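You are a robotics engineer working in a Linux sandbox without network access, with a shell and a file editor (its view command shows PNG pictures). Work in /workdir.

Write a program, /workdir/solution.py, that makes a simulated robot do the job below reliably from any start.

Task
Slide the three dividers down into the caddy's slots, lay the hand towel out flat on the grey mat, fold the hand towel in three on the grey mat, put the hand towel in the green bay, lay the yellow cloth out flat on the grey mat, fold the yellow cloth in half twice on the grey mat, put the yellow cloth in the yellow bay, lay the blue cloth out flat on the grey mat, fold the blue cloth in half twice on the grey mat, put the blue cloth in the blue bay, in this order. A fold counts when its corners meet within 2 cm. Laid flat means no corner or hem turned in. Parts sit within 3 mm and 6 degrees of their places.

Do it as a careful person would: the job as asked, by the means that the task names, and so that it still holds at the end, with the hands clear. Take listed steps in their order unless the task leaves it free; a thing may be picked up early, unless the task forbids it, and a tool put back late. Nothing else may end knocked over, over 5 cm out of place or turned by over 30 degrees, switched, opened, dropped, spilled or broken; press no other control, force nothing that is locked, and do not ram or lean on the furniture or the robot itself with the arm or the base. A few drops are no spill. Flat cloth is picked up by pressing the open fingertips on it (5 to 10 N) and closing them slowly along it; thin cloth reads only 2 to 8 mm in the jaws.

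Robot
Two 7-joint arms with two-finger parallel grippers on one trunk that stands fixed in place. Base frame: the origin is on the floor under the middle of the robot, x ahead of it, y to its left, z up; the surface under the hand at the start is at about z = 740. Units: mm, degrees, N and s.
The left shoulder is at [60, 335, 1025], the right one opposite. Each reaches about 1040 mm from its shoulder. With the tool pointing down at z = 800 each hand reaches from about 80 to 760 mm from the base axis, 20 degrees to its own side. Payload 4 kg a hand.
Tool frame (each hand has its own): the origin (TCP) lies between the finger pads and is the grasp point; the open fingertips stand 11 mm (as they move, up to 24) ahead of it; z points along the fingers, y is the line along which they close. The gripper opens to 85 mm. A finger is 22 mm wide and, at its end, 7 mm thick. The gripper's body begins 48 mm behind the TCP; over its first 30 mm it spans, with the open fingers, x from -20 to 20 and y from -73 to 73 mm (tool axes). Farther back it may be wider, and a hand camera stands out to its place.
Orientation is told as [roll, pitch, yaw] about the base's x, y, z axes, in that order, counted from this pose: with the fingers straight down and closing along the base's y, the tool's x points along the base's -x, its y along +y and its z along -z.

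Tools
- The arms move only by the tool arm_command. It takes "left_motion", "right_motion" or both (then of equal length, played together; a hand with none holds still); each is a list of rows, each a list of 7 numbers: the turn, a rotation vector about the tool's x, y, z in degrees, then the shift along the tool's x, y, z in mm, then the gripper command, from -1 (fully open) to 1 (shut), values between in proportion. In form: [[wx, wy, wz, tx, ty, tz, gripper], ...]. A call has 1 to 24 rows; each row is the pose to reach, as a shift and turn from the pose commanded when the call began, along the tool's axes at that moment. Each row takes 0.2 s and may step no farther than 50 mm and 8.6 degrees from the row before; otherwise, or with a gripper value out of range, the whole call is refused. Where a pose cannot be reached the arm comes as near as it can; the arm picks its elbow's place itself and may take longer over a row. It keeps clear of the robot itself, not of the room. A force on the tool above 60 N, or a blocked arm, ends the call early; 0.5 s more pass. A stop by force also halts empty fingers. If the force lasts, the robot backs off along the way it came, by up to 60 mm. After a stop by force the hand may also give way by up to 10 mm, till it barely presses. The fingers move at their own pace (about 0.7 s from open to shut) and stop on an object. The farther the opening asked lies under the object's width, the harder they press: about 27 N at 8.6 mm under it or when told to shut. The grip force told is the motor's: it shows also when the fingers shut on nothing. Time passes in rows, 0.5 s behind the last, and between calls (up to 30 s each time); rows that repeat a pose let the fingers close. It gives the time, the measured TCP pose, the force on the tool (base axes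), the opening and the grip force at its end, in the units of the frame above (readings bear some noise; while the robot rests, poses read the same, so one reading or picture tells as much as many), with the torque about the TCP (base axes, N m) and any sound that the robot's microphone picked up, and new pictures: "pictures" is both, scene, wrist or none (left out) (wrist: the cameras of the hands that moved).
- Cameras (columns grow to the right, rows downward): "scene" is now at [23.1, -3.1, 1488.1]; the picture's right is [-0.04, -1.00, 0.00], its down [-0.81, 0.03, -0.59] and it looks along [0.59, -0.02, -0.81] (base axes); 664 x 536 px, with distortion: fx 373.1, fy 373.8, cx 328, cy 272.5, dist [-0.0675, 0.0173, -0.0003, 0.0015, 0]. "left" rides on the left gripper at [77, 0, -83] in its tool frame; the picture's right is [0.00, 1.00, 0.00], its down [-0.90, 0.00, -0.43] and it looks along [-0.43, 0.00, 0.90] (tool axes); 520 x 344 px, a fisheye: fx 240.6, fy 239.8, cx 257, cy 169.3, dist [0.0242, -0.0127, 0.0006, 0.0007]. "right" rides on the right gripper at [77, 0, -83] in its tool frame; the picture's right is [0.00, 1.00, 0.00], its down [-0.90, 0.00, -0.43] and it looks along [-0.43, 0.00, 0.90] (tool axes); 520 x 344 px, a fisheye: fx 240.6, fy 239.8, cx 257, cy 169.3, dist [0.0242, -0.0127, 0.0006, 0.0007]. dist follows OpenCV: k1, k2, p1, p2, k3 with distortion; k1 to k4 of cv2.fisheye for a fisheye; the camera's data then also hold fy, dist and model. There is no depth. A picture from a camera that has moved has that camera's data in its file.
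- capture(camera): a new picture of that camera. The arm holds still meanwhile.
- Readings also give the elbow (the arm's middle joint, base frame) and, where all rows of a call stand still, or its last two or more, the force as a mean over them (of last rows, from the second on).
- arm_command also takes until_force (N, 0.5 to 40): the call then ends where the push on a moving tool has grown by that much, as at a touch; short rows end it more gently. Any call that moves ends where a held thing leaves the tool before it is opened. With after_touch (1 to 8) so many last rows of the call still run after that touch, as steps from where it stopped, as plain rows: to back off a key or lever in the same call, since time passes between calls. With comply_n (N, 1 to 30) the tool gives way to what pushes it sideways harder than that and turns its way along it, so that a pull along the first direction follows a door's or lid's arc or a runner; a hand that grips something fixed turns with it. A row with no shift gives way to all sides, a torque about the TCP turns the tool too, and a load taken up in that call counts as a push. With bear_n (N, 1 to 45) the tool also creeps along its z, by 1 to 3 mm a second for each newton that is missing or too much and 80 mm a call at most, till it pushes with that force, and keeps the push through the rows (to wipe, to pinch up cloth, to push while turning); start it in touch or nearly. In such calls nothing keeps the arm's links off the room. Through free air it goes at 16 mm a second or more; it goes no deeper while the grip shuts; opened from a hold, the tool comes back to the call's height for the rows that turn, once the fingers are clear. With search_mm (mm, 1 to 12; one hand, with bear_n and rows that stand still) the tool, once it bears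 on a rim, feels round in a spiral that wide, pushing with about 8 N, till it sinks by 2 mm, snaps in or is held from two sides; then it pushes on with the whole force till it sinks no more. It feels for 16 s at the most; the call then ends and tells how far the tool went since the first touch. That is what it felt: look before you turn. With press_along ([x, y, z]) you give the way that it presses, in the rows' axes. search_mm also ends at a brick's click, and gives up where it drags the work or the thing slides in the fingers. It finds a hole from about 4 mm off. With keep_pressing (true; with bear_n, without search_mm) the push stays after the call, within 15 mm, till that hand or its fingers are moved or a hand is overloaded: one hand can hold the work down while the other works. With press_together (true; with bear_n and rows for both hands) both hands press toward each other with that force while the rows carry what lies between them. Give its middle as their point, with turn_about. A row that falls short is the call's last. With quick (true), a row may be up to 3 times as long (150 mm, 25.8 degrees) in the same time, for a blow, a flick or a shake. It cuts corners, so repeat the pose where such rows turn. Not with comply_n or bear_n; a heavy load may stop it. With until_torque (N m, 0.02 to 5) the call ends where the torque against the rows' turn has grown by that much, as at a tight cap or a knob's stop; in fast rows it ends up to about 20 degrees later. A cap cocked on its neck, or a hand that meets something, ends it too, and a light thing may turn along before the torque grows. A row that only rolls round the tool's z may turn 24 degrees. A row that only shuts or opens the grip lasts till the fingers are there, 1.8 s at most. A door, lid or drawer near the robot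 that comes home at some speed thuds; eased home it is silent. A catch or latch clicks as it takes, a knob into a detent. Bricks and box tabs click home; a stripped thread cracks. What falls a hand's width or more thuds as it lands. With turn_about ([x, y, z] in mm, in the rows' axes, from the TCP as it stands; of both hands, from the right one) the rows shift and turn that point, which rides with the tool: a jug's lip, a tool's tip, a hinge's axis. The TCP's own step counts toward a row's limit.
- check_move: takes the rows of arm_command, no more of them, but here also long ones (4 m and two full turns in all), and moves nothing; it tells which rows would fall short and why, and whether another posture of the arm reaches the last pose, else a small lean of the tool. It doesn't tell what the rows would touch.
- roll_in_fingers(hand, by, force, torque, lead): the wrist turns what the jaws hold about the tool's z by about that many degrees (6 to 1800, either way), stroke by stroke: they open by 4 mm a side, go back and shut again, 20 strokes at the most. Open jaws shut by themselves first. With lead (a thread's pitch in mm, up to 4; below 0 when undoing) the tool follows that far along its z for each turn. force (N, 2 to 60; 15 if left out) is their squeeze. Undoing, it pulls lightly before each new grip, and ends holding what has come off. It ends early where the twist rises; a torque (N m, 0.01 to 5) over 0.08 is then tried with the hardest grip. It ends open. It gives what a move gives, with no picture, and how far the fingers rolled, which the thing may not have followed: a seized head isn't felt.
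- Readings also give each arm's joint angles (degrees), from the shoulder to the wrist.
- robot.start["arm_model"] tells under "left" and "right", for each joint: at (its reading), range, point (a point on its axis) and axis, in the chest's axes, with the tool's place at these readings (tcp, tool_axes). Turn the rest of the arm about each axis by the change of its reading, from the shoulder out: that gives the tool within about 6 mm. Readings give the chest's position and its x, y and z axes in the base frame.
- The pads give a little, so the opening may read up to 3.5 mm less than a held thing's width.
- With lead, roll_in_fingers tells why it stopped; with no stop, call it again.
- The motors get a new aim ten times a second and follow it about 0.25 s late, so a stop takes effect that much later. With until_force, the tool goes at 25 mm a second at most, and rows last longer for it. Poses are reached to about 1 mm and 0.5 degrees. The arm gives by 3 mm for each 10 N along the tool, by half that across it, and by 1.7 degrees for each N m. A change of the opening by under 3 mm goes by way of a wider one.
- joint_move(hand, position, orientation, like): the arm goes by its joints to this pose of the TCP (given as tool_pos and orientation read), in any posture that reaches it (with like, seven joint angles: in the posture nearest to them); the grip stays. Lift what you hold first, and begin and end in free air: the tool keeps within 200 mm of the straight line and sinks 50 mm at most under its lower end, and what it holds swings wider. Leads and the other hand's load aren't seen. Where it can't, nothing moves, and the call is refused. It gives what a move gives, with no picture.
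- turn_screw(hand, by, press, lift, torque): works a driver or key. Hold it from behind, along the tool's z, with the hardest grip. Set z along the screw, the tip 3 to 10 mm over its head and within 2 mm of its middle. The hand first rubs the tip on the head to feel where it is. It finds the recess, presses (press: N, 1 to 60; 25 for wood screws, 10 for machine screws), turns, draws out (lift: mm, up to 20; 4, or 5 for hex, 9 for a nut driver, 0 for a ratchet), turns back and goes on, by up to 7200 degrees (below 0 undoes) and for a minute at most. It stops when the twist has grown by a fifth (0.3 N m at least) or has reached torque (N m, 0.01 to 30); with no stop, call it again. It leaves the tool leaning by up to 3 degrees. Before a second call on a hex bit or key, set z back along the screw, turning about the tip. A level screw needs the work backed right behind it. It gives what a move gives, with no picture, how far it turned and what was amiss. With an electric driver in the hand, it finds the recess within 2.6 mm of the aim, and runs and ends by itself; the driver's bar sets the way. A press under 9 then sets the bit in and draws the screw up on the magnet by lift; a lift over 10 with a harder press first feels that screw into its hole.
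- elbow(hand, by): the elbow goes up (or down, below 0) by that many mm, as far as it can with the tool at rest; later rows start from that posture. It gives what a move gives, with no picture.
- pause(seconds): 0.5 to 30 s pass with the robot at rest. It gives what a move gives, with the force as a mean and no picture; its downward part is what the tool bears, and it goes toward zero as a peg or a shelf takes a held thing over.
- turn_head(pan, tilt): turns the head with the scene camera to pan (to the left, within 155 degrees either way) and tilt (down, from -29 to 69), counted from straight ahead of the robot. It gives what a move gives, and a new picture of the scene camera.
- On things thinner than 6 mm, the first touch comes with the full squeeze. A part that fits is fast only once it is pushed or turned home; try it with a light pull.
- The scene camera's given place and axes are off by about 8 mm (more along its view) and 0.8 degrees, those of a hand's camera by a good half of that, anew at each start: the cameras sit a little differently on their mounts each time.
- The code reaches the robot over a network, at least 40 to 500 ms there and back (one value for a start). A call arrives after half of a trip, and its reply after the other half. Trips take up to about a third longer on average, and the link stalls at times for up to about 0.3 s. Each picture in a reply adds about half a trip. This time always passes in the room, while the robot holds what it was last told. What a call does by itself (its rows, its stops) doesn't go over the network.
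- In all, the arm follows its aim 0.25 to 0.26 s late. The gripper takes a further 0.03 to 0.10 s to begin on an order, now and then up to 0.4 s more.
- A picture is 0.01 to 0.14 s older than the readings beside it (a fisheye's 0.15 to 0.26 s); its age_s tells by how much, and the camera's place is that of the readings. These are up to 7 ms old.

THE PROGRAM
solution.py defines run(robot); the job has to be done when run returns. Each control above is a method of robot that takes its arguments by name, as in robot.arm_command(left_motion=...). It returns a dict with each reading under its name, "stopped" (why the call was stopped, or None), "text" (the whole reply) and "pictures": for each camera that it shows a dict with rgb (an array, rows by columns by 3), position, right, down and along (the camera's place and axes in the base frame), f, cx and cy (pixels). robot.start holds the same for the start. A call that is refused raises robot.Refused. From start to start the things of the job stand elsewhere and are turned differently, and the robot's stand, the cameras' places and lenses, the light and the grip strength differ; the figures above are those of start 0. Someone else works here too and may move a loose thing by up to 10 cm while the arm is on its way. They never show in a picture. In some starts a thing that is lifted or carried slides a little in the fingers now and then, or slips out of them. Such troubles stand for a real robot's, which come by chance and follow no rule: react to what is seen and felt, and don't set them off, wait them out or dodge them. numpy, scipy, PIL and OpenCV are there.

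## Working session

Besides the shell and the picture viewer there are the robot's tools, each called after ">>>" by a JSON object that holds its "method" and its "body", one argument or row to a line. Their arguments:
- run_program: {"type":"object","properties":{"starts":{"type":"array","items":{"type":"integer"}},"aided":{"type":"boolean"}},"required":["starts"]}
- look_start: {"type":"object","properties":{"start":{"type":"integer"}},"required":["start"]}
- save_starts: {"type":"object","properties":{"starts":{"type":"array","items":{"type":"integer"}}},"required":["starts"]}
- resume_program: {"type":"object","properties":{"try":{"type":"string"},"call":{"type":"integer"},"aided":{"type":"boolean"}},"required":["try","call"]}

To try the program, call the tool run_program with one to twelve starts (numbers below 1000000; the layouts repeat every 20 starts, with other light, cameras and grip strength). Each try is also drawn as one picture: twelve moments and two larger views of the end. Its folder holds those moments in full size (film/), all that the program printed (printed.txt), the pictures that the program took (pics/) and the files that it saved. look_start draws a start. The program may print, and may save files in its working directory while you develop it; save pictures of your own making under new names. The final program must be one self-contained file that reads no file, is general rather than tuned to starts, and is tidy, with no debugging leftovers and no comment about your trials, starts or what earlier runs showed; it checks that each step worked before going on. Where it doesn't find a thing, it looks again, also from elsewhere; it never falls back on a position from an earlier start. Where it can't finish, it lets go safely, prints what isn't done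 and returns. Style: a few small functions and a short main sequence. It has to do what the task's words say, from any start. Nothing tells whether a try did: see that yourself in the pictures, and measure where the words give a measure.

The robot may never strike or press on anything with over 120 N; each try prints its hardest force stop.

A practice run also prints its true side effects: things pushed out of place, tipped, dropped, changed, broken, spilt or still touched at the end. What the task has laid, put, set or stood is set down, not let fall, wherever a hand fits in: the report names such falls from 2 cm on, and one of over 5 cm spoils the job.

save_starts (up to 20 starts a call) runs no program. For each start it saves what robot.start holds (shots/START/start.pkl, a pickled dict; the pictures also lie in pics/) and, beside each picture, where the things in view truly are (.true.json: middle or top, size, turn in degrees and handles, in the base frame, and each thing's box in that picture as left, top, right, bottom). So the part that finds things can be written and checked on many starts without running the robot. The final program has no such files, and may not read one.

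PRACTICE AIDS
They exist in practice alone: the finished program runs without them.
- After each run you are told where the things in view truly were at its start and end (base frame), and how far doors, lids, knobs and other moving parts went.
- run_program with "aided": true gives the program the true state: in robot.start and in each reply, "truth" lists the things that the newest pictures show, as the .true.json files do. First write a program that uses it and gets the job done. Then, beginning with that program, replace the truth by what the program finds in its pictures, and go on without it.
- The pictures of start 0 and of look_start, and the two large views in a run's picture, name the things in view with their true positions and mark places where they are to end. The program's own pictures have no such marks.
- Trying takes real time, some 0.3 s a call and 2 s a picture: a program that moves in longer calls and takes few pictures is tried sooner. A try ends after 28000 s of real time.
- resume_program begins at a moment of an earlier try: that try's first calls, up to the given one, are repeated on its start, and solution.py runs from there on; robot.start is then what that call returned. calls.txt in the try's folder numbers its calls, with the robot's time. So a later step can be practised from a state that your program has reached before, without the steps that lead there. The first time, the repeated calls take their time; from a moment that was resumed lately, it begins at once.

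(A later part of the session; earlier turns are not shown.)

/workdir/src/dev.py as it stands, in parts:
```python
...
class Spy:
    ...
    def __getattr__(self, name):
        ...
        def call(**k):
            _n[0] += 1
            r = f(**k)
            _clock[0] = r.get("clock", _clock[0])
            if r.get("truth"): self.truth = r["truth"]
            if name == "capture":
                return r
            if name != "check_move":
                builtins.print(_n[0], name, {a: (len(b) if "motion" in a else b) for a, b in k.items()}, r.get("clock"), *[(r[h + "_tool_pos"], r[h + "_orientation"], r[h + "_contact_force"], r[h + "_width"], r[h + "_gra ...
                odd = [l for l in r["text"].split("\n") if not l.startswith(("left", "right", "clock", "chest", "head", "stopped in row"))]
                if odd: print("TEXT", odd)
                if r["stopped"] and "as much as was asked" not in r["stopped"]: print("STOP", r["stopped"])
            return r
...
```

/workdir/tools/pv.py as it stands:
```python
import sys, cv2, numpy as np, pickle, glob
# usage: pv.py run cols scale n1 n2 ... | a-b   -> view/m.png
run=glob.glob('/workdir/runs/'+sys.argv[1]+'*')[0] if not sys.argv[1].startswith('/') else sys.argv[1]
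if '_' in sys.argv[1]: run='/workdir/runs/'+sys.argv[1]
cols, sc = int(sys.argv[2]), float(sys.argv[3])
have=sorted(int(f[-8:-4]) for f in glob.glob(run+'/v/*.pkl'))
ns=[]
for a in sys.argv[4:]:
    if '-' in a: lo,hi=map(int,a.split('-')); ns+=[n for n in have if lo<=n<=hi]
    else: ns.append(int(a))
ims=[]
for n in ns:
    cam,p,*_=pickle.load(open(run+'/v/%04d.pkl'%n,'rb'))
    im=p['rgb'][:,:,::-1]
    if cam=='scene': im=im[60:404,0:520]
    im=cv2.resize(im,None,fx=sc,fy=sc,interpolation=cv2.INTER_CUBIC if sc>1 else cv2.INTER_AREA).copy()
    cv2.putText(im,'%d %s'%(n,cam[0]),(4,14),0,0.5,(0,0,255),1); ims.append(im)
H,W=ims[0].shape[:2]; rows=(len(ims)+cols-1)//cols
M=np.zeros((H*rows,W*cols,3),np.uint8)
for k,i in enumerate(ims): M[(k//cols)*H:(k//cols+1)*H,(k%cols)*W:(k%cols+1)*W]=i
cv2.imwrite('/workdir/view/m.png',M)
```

```bash
cd /workdir; for r in runs/008*; do echo $r; cut -c1-200 $r/log.txt; done
```

```text
runs/008_start0
[30 86s r103] 740.82 [ 442.3 -165.2   -0.1] {'left': array([ 0.2,  0.4, -0.3, -1. , -1.6, -4.7]), 'right': array([ 0.1,  0.1,  0.1, -3.9,  2.5, -0.6]), 'scene': array([0., 0., 0., 0., 0., 0.])}
[30 86s r103] STATE survey
[37 101s r119] STOP stopped in row 7 (left hand): the held thing left the tool; the commanded pose is now the measured one
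[37 101s r119] Trying again: no divider is in the fingers
[50 128s r147] seen [ 17.7 814.3   0.1] 0.6595266 [ 442.1 -164.6    0.1] [ 441.5 -165.2    0.1] 5.793205895100997 -1.3890071231654106 [ 456.6 -249.8  838.3    0.    15.1   90. ]
[52 136s r153] force [ 0.5  0.3 -0.1] [-0.01, 0.01, -0.03] [ 0.4 -0.3  0.3  0.   0.1  0.2]
[53 138s r155] home [-1.1  1.7  8.4] [-0.  -1.4  1.8 -0.1 -0.   0.1]
[57 144s r163] seated -6.299999346586013 -2.100000854019868 1.1198399890283684e-05 0.6226312
[71 177s r196] seen [-11.1 813.2   0.6] 0.5005845 [ 441.7 -165.2   -0.1] [ 441.3 -165.3   -0. ] -6.873123038561056 -0.2149361856301346 [ 357.2 -165.3  838.3    0.    15.1 -180. ]
[73 185s r201] force [-0.1  0.1 -0.3] [0.0, 0.0, -0.03] [-0.1 -0.   0.3 -0.1  0.2 -0. ]
[74 187s r204] home [-1.5  2.4  7.8] [-0.5 -0.4 -0.5  0.   0.2  0.1]
[78 193s r211] seated -7.100527084590659 -1.3101513365378423 0.02310837804063827 0.55300176
[91 225s r246] Trying again: the caddy is not where it was
[123 303s r416] Trying again: the caddy is not where it was
[140 346s r506] Trying again: no divider is in the fingers
[152 369s r559] Trying again: no divider is in the fingers
[164 393s r583] Trying again: no divider is in the fingers
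[175 420s r650] STOP stopped in row 9 (left hand): the held thing left the tool; the commanded pose is now the measured one
[176 421s r656] Trying again: no divider is in the fingers
[178 426s r660] Traceback (most recent call last):
  File "solution.py", line 810, in run
    dev(Spy(robot))
    ~~~^^^^^^^^^^^^
  File "solution.py", line 818, in dev
    fit_dividers(room)
    ~~~~~~~~~~~~^^^^^^
  File "solution.py", line 749, in fit_dividers
    raise Trouble("a slot is still empty")
<run_path>.Trouble: a slot is still empty

runs/008_start103
[31 88s r113] 741.27 [ 391.9 -214.8   -0.2] {'left': array([-0.1,  0. ,  0.3,  0.3,  6.6, -4.5]), 'right': array([ 0.2,  0.1,  0.1,  3. , -4.6, -1. ]), 'scene': array([0., 0., 0., 0., 0., 0.])}
[31 88s r113] STATE survey
[49 126s r156] seen [ 28.2 816.2  -0.5] 0.63089937 [ 393.  -214.2   -0. ] [ 393.  -214.4    0.2] 6.035290845355348 -2.7985424532283174 [ 408.7 -299.2  840.5   -0.1   15.2   89.9]
[51 132s r162] force [ 0.1 -0.   0.2] [-0.03, 0.02, 0.01] [-0.1 -0.2  0.4  0.   0.   0.3]
[52 134s r165] home [-1.4  1.4  5. ] [ 0.4 -0.4 -0.7  0.   0.  -0.1]
[56 140s r170] seated -6.078285045609315 -1.390348293256011 -0.6740816327350803 0.45076233
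[57 143s r172] TEXT ['stops so far: 1, the hardest at 60 N']
[57 143s r172] STOP stopped in row 6 (left hand): the force on the tool passed its limit at 60 N (the readings are from after the stop); the commanded pose is now the measured one
[58 144s r173] TEXT ['stops so far: 1, the hardest at 60 N']
[59 149s r176] TEXT ['stops so far: 1, the hardest at 60 N']
[61 153s r180] TEXT ['stops so far: 1, the hardest at 60 N']
[63 157s r184] TEXT ['stops so far: 1, the hardest at 60 N']
[64 161s r187] TEXT ['stops so far: 1, the hardest at 60 N']
[65 163s r188] TEXT ['stops so far: 1, the hardest at 60 N']
[66 165s r189] TEXT ['stops so far: 1, the hardest at 60 N']
[67 168s r198] TEXT ['stops so far: 1, the hardest at 60 N']
[68 174s r209] TEXT ['stops so far: 1, the hardest at 60 N']
[69 179s r215] TEXT ['stops so far: 2, the hardest at 60 N']
[69 179s r215] STOP stopped in row 21 (right hand): the arm was blocked; the commanded pose is now the measured one
[69 179s r215] Trying again: no divider is in the fingers
[70 180s r216] TEXT ['stops so far: 2, the hardest at 60 N']
[71 182s r218] TEXT ['stops so far: 2, the hardest at 60 N']
[71 182s r218] STOP stopped in row 5 (right hand): the held thing left the tool; the commanded pose is now the measured one
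[72 186s r222] TEXT ['stops so far: 2, the hardest at 60 N']
[73 190s r226] TEXT ['stops so far: 2, the hardest at 60 N']
[74 194s r231] TEXT ['stops so far: 2, the hardest at 60 N']
[75 196s r234] TEXT ['stops so far: 2, the hardest at 60 N']
[76 198s r235] TEXT ['stops so far: 2, the hardest at 60 N']
[77 201s r238] TEXT ['stops so far: 2, the hardest at 60 N']
[79 206s r244] TEXT ['stops so far: 2, the hardest at 60 N']
[81 209s r249] TEXT ['stops so far: 2, the hardest at 60 N']
[83 212s r252] TEXT ['stops so far: 2, the hardest at 60 N']
[85 216s r258] TEXT ['stops so far: 2, the hardest at 60 N']
[86 220s r262] TEXT ['stops so far: 2, the hardest at 60 N']
[88 223s r266] TEXT ['stops so far: 2, the hardest at 60 N']
[90 225s r270] TEXT ['stops so far: 2, the hardest at 60 N']
[92 230s r276] TEXT ['stops so far: 2, the hardest at 60 N']
[93 234s r281] TEXT ['stops so far: 2, the hardest at 60 N']
[95 239s r286] TEXT ['stops so far: 2, the hardest at 60 N']
[96 243s r289] TEXT ['stops so far: 2, the hardest at 60 N']
[98 247s r293] TEXT ['stops so far: 2, the hardest at 60 N']
[98 247s r293] Trying again: no divider is to be seen
[100 253s r299] TEXT ['stops so far: 2, the hardest at 60 N']
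[102 255s r303] TEXT ['stops so far: 2, the hardest at 60 N']
[104 258s r306] TEXT ['stops so far: 2, the hardest at 60 N']
[106 262s r311] TEXT ['stops so far: 2, the hardest at 60 N']
[107 266s r315] TEXT ['stops so far: 2, the hardest at 60 N']
[109 269s r319] TEXT ['stops so far: 2, the hardest at 60 N']
[111 272s r323] TEXT ['stops so far: 2, the hardest at 60 N']
[113 276s r329] TEXT ['stops so far: 2, the hardest at 60 N']
[114 280s r334] TEXT ['stops so far: 2, the hardest at 60 N']
[116 286s r340] TEXT ['stops so far: 2, the hardest at 60 N']
[117 289s r343] TEXT ['stops so far: 2, the hardest at 60 N']
[119 293s r348] TEXT ['stops so far: 2, the hardest at 60 N']
[119 293s r348] Trying again: no divider is to be seen
[121 298s r354] TEXT ['stops so far: 2, the hardest at 60 N']
[123 301s r357] TEXT ['stops so far: 2, the hardest at 60 N']
[125 304s r361] TEXT ['stops so far: 2, the hardest at 60 N']
[126 306s r363] TEXT ['stops so far: 2, the hardest at 60 N']
[127 309s r365] TEXT ['stops so far: 2, the hardest at 60 N']
[128 313s r369] TEXT ['stops so far: 2, the hardest at 60 N']
[129 317s r373] TEXT ['stops so far: 2, the hardest at 60 N']
[130 320s r376] TEXT ['stops so far: 2, the hardest at 60 N']
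[131 320s r379] Trying again: the caddy is not where it was
[132 325s r384] TEXT ['stops so far: 2, the hardest at 60 N']
[133 329s r388] TEXT ['stops so far: 2, the hardest at 60 N']
[134 332s r392] TEXT ['stops so far: 2, the hardest at 60 N']
[135 334s r394] TEXT ['stops so far: 2, the hardest at 60 N']
[136 336s r395] TEXT ['stops so far: 2, the hardest at 60 N']
[137 339s r397] TEXT ['stops so far: 2, the hardest at 60 N']
[139 345s r403] TEXT ['stops so far: 2, the hardest at 60 N']
[141 348s r406] TEXT ['stops so far: 2, the hardest at 60 N']
[143 350s r409] TEXT ['stops so far: 2, the hardest at 60 N']
[144 352s r411] TEXT ['stops so far: 2, the hardest at 60 N']
[145 354s r413] TEXT ['stops so far: 2, the hardest at 60 N']
[146 357s r415] TEXT ['stops so far: 2, the hardest at 60 N']
[147 361s r419] TEXT ['stops so far: 2, the hardest at 60 N']
[148 365s r422] TEXT ['stops so far: 2, the hardest at 60 N']
[149 365s r425] Trying again: the caddy is not where it was
[150 370s r429] TEXT ['stops so far: 2, the hardest at 60 N']
[151 375s r433] TEXT ['stops so far: 2, the hardest at 60 N']
[152 378s r436] TEXT ['stops so far: 2, the hardest at 60 N']
[153 380s r437] TEXT ['stops so far: 2, the hardest at 60 N']
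[154 381s r438] TEXT ['stops so far: 2, the hardest at 60 N']
[155 384s r440] TEXT ['stops so far: 2, the hardest at 60 N']
[157 388s r445] TEXT ['stops so far: 2, the hardest at 60 N']
[159 391s r448] TEXT ['stops so far: 2, the hardest at 60 N']
[160 393s r449] TEXT ['stops so far: 2, the hardest at 60 N']
[161 395s r451] TEXT ['stops so far: 2, the hardest at 60 N']
[162 398s r453] TEXT ['stops so far: 2, the hardest at 60 N']
[163 402s r457] TEXT ['stops so far: 2, the hardest at 60 N']
[164 406s r460] TEXT ['stops so far: 2, the hardest at 60 N']
[165 406s r463] Trying again: the caddy is not where it was
[166 411s r466] TEXT ['stops so far: 2, the hardest at 60 N']
[167 415s r469] TEXT ['stops so far: 2, the hardest at 60 N']
[168 419s r474] TEXT ['stops so far: 2, the hardest at 60 N']
[169 421s r476] TEXT ['stops so far: 2, the hardest at 60 N']
[170 423s r477] TEXT ['stops so far: 2, the hardest at 60 N']
[171 425s r478] TEXT ['stops so far: 2, the hardest at 60 N']
[172 430s r482] TEXT ['stops so far: 2, the hardest at 60 N']
[172 430s r482] Traceback (most recent call last):
  File "solution.py", line 810, in run
    dev(Spy(robot))
    ~~~^^^^^^^^^^^^
  File "solution.py", line 818, in dev
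    fit_dividers(room)
    ~~~~~~~~~~~~^^^^^^
  File "solution.py", line 749, in fit_dividers
    raise Trouble("a slot is still empty")
<run_path>.Trouble: a slot is still empty

runs/008_start104
[31 94s r118] 741.3199999999999 [ 441.9 -164.8   -0.1] {'left': array([-0.1, -0. , -0.6, -2.1, -0.4, -0.1]), 'right': array([ 0.6,  0. ,  0.1,  1.4,  2.3, -5.3]), 'scene': array([0., 0., 0., 0., 0., 0
[31 94s r118] STATE survey
[65 176s r374] seen [-39.7 779.2   0.2] 0.21603426 [ 440.2 -165.9   -0. ] [ 441.7 -165.5   -0.1] -6.151057135541417 -2.093927187839031 [ 455.2 -263.1  839.2   -0.6   15.   -90.3]
[65 176s r374] Trying again: the divider is not seen in the hand
[84 242s r672] Trying again: no divider is in the fingers
[102 287s r798] Trying again: no divider is in the fingers
[119 331s r911] Trying again: no divider is in the fingers
[158 436s r1166] Trying again: no divider is in the fingers
[185 511s r1353] Trying again: the caddy is not where it was
[195 536s r1394] Traceback (most recent call last):
  File "solution.py", line 810, in run
    dev(Spy(robot))
    ~~~^^^^^^^^^^^^
  File "solution.py", line 818, in dev
    fit_dividers(room)
    ~~~~~~~~~~~~^^^^^^
  File "solution.py", line 749, in fit_dividers
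    raise Trouble("a slot is still empty")
<run_path>.Trouble: a slot is still empty

runs/008_start107
[30 82s r117] 741.24 [ 442.2 -165.1   -0. ] {'left': array([-0.2,  0.3, -0.3,  2.4,  3.2,  1.4]), 'right': array([ 0.4, -0. ,  0.6,  4. , -0.4, -5.5]), 'scene': array([0., 0., 0., 0., 0., 0.])}
[30 82s r117] STATE survey
[45 109s r151] seen [  8.8 817.4  -0.4] 0.6393175 [ 441.7 -164.6    0.2] [ 441.9 -165.     0.1] 5.89309293297074 -1.4764666728975597 [ 456.5 -249.7  841.6    0.    15.3   90. ]
[47 116s r156] force [ 0.1 -0.2 -0. ] [0.02, -0.02, 0.03] [ 0.4 -1.2  0.4 -0.3 -0.  -0.2]
[48 118s r159] home [-0.6  0.4  6.8] [ 0.4 -0.4 -0.4  0.1 -0.  -0.1]
[52 123s r165] seated -7.0933925284306945 -0.5309775470611839 0.24880455464974888 0.58674884
[80 183s r333] seen [-27.5 850.2  -4.9] 0.13774568 [ 441.3 -164.3   -0.2] [ 442.2 -165.2   -0.1] -7.800079027477686 -0.12110327465895913 [ 355.9 -164.1  842.9    0.3   14.7  179.9]
[80 183s r333] Trying again: the divider is not seen in the hand
[98 228s r455] Trying again: the caddy is not where it was
[114 268s r553] Trying again: the caddy is not where it was
[147 341s r796] TEXT ['stops so far: 1']
[147 341s r796] STOP stopped in row 13 (right hand): the arm was blocked; the commanded pose is now the measured one
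[147 341s r796] Trying again: no divider is in the fingers
[148 344s r802] TEXT ['stops so far: 1']
[149 347s r812] TEXT ['stops so far: 1']
[150 349s r815] TEXT ['stops so far: 1']
[151 352s r817] TEXT ['stops so far: 1']
[152 356s r821] TEXT ['stops so far: 1']
[154 361s r827] TEXT ['stops so far: 1']
[156 364s r830] TEXT ['stops so far: 1']
[158 366s r834] TEXT ['stops so far: 1']
[159 368s r836] TEXT ['stops so far: 1']
[160 371s r840] TEXT ['stops so far: 1']
[161 373s r845] TEXT ['stops so far: 1']
[161 373s r845] STOP stopped in row 10 (left hand): the held thing left the tool; the commanded pose is now the measured one
[161 373s r845] Trying again: no divider is in the fingers
[162 374s r846] TEXT ['stops so far: 1']
[163 377s r848] TEXT ['stops so far: 1']
[165 381s r853] TEXT ['stops so far: 1']
[167 384s r857] TEXT ['stops so far: 1']
[169 386s r861] TEXT ['stops so far: 1']
[170 390s r866] TEXT ['stops so far: 1']
[171 392s r883] TEXT ['stops so far: 1']
[172 394s r888] TEXT ['stops so far: 1']
[173 398s r893] TEXT ['stops so far: 1']
[173 398s r893] STOP stopped in row 18 (left hand): the held thing left the tool; the commanded pose is now the measured one
[174 400s r895] TEXT ['stops so far: 1']
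[175 402s r895] TEXT ['stops so far: 1']
[176 404s r897] TEXT ['stops so far: 1']
[178 408s r902] TEXT ['stops so far: 1']
[180 410s r905] TEXT ['stops so far: 1']
[181 414s r909] TEXT ['stops so far: 1']
[182 418s r912] TEXT ['stops so far: 1']
[183 419s r913] TEXT ['stops so far: 1']
[184 421s r916] TEXT ['stops so far: 1']
[185 424s r918] TEXT ['stops so far: 1']
[186 426s r919] TEXT ['stops so far: 1']
[187 427s r921] TEXT ['stops so far: 1']
[188 428s r921] TEXT ['stops so far: 1']
[189 431s r924] TEXT ['stops so far: 1']
[191 436s r929] TEXT ['stops so far: 1']
[193 438s r933] TEXT ['stops so far: 1']
[194 442s r936] TEXT ['stops so far: 1']
[195 445s r938] TEXT ['stops so far: 1']
[196 446s r940] TEXT ['stops so far: 1']
[197 449s r943] TEXT ['stops so far: 1']
[198 454s r948] TEXT ['stops so far: 1']
[199 457s r951] TEXT ['stops so far: 1']
[200 460s r955] TEXT ['stops so far: 1']
[201 462s r957] TEXT ['stops so far: 1']
[202 464s r959] TEXT ['stops so far: 1']
[203 467s r962] TEXT ['stops so far: 1']
[204 469s r964] TEXT ['stops so far: 1']
[205 473s r985] TEXT ['stops so far: 1']
[206 476s r990] TEXT ['stops so far: 1']
[207 482s r996] TEXT ['stops so far: 1']
[208 482s r998] Trying again: the caddy is not where it was
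[209 488s r1005] TEXT ['stops so far: 1']
[210 493s r1013] TEXT ['stops so far: 1']
[211 495s r1016] TEXT ['stops so far: 1']
[212 497s r1017] TEXT ['stops so far: 1']
[213 498s r1019] TEXT ['stops so far: 1']
[214 504s r1024] TEXT ['stops so far: 1']
[214 504s r1024] Traceback (most recent call last):
  File "solution.py", line 810, in run
    dev(Spy(robot))
    ~~~^^^^^^^^^^^^
  File "solution.py", line 818, in dev
    fit_dividers(room)
    ~~~~~~~~~~~~^^^^^^
  File "solution.py", line 749, in fit_dividers
    raise Trouble("a slot is still empty")
<run_path>.Trouble: a slot is still empty

runs/008_start112
[30 82s r115] 741.28 [ 442.1 -164.8   -0.1] {'left': array([ 0.1,  0.4,  0.4, -0.9, -4.2, -4. ]), 'right': array([-0. , -0.1, -0. , -0.8,  1.7, -0.3]), 'scene': array([0., 0., 0., 0., 0., 0.])}
[30 82s r115] STATE survey
[46 119s r164] Trying again: the caddy is not where it was
[78 186s r237] Trying again: the caddy is not where it was
[93 223s r279] STOP stopped in row 9 (left hand): the held thing left the tool; the commanded pose is now the measured one
[93 223s r279] Trying again: no divider is in the fingers
[106 252s r316] Trying again: the caddy is not where it was
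[124 296s r362] Trying again: the caddy is not where it was
[141 337s r407] Trying again: the caddy is not where it was
[148 356s r425] Traceback (most recent call last):
  File "solution.py", line 810, in run
    dev(Spy(robot))
    ~~~^^^^^^^^^^^^
  File "solution.py", line 818, in dev
    fit_dividers(room)
    ~~~~~~~~~~~~^^^^^^
  File "solution.py", line 749, in fit_dividers
    raise Trouble("a slot is still empty")
<run_path>.Trouble: a slot is still empty

runs/008_start115
[31 82s r118] 741.12 [ 442.1 -164.9   -0.2] {'left': array([0.2, 0. , 0.1, 0.9, 3.3, 2.9]), 'right': array([ 0.1, -0.2,  0.2,  0.4,  2.2,  0. ]), 'scene': array([0., 0., 0., 0., 0., 0.])}
[31 82s r118] STATE survey
[56 124s r164] Trying again: no divider is to be seen
[81 168s r211] Trying again: no divider is to be seen
[92 188s r236] seen [  5.9 815.8   0.3] 0.6642663 [ 442.8 -164.3   -0.1] [ 441.7 -165.     0.1] 4.109984140248292 0.860478579441772 [ 454.7 -251.2  839.4   -0.1   15.1   89.7]
[94 194s r241] force [ 0.   0.1 -0.1] [0.03, 0.01, -0.01] [-0.1 -0.6 -0.5  0.   0.1  0.2]
[95 196s r243] home [-0.2  1.7  5.4] [ 0.1 -0.4  0.3 -0.2 -0.1  0.2]
[99 201s r250] seated -6.300000073050398 -0.09999626290186825 -9.780829908735912e-06 0.5976991
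[113 232s r286] seen [ -2.1 817.1  -0.3] 0.5716584 [ 441.4 -164.2   -0.2] [ 441.3 -164.2    0.2] -8.585500828693766 -0.5607784319924315 [ 355.2 -164.5  840.8    0.3   14.8  179.8]
[115 238s r292] force [-0.5 -0.9 -0.4] [-0.01, 0.02, 0.03] [   0.8    0.2    1.4    0.2    0.3 -359.8]
[116 240s r295] home [0.3 1.4 9.2] [   0.2    0.5   -0.6    0.2   -0.2 -359.8]
[120 245s r302] Trying again: the caddy is not where it was
[134 278s r338] Trying again: the caddy is not where it was
[153 319s r388] Trying again: the caddy is not where it was
[172 358s r430] Trying again: the caddy is not where it was
[189 405s r482] Trying again: the caddy is not where it was
[209 451s r532] Trying again: no divider is to be seen
[209 451s r532] Traceback (most recent call last):
  File "solution.py", line 810, in run
    dev(Spy(robot))
    ~~~^^^^^^^^^^^^
  File "solution.py", line 818, in dev
    fit_dividers(room)
    ~~~~~~~~~~~~^^^^^^
  File "solution.py", line 749, in fit_dividers
    raise Trouble("a slot is still empty")
<run_path>.Trouble: a slot is still empty
```

```bash
cd /workdir; sed -i 's/"head", "stopped in row"/"head", "stopped in row", "stops so far"/' src/dev.py
python3 tools/pv.py 008_start104 4 0.62 31-66; cp view/m.png view/a.png;  python3 tools/pv.py 008_start112 4 0.62 31-50; cp view/m.png view/b.png; python3 tools/pv.py 008_start115 4 0.62 31-60; cp view/m.png view/c.png
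```

```text
(no output)
```

View /workdir/view/a.png

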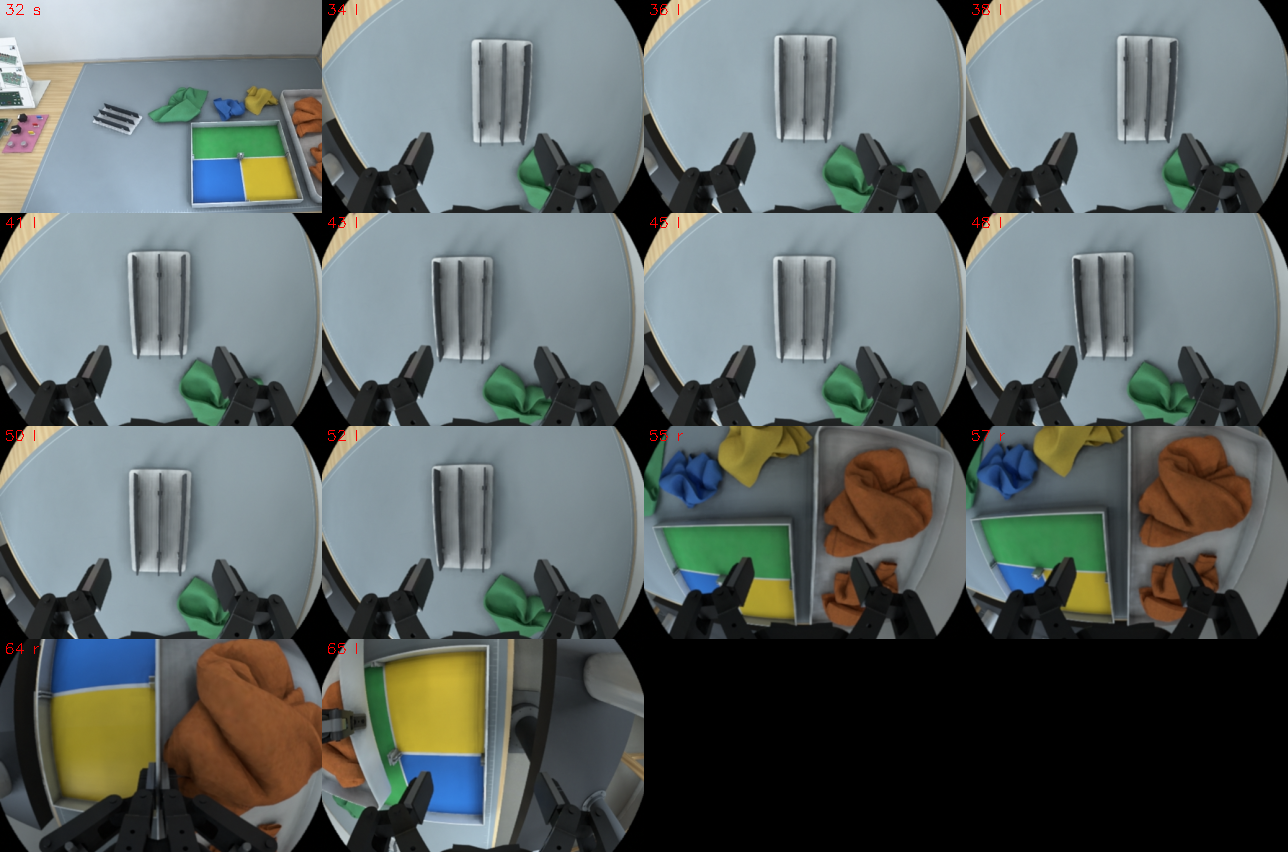

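View /workdir/view/b.png

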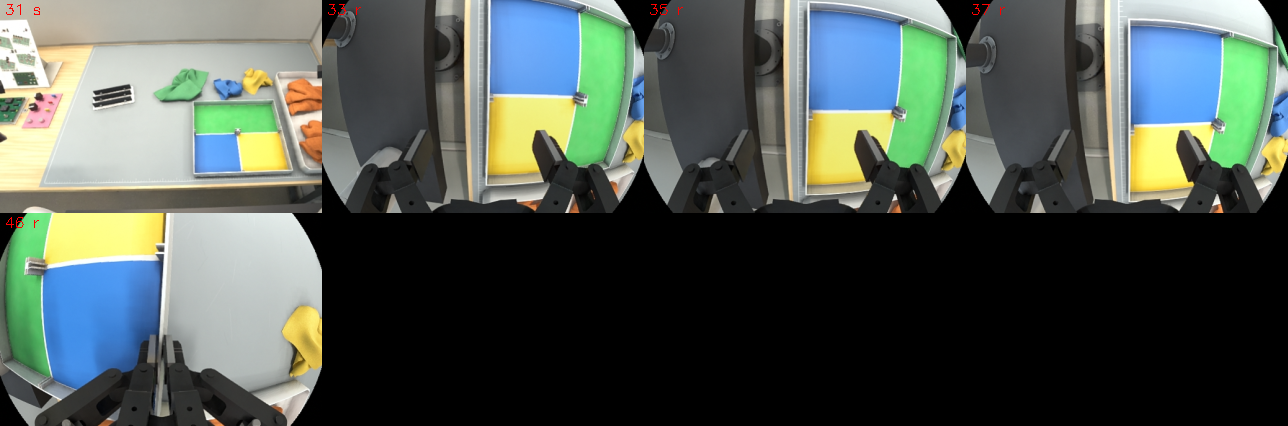

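View /workdir/view/c.png

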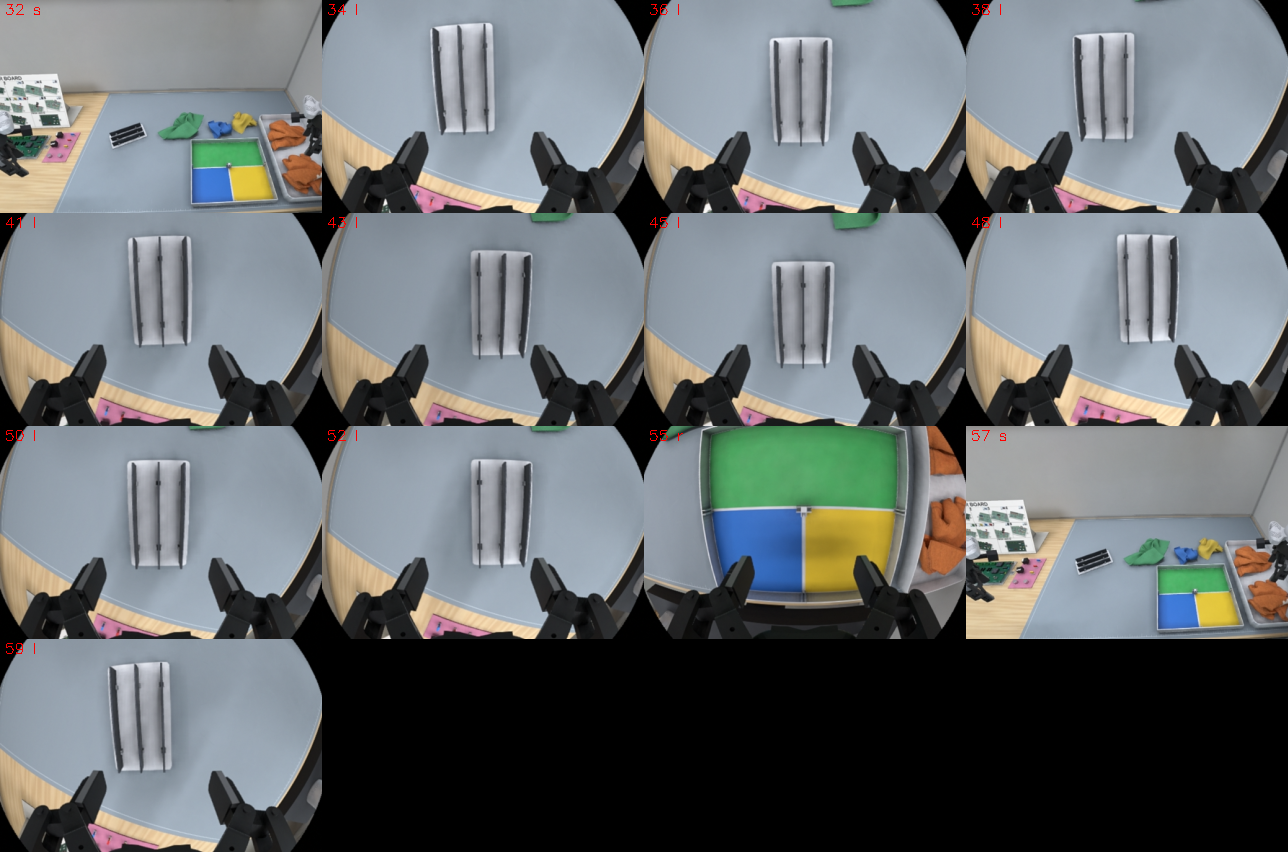

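```bash
cd /workdir; python3 tools/pv.py 008_start0 4 0.62 31-92; cp view/m.png view/a.png;  python3 tools/pv.py 008_start115 4 0.62 112-121; cp view/m.png view/b.png; python3 tools/pv.py 008_start103 4 0.62 48-60; cp view/m.png view/c.png; python3 -c "
import cv2,numpy as np
cv2.imwrite('view/b.png',np.vstack([cv2.imread('view/b.png'),cv2.imread('view/c.png')]))"; grep -E "^(53|54|55|57) " runs/008_start103/spy.txt | cut -c1-330
```

```text
53 arm_command {'left_motion': 3} 136.7 ([406.5, -327.7, 783.5], [0.0, 14.7, 89.9], [-0.5, 0.3, 0.7], 24.0, 0.1, [52.8, 67.1, -19.2, 45.6, 12.0, 56.2, 25.9]) None
54 arm_command {'left_motion': 3} 138.1 ([407.8, -327.4, 827.9], [0.1, 14.7, 89.9], [-0.6, 0.0, 0.0], 24.0, 0.2, [52.8, 64.3, -19.5, 43.2, 11.5, 61.3, 26.1]) None
55 arm_command {'right_motion': 4} 139.7 ([580.2, -335.9, 903.5], [-0.1, -0.1, -89.8], [0.2, -0.5, -0.2], 85.2, 0.1, [-17.3, 39.3, -28.7, 82.6, 19.9, 63.4, 75.2]) None
57 arm_command {'right_motion': 6} 142.9 ([458.1, -386.6, 998.6], [4.5, 0.9, -105.8], [0.9, -2.8, 5.2], 85.2, 0.1, [-32.0, 14.9, -29.3, 100.9, 8.2, 61.7, 74.3]) stopped in row 6 (left hand): the force on the tool passed its limit at 60 N (the readings are from after the stop); the commanded pose is now the measured one
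```

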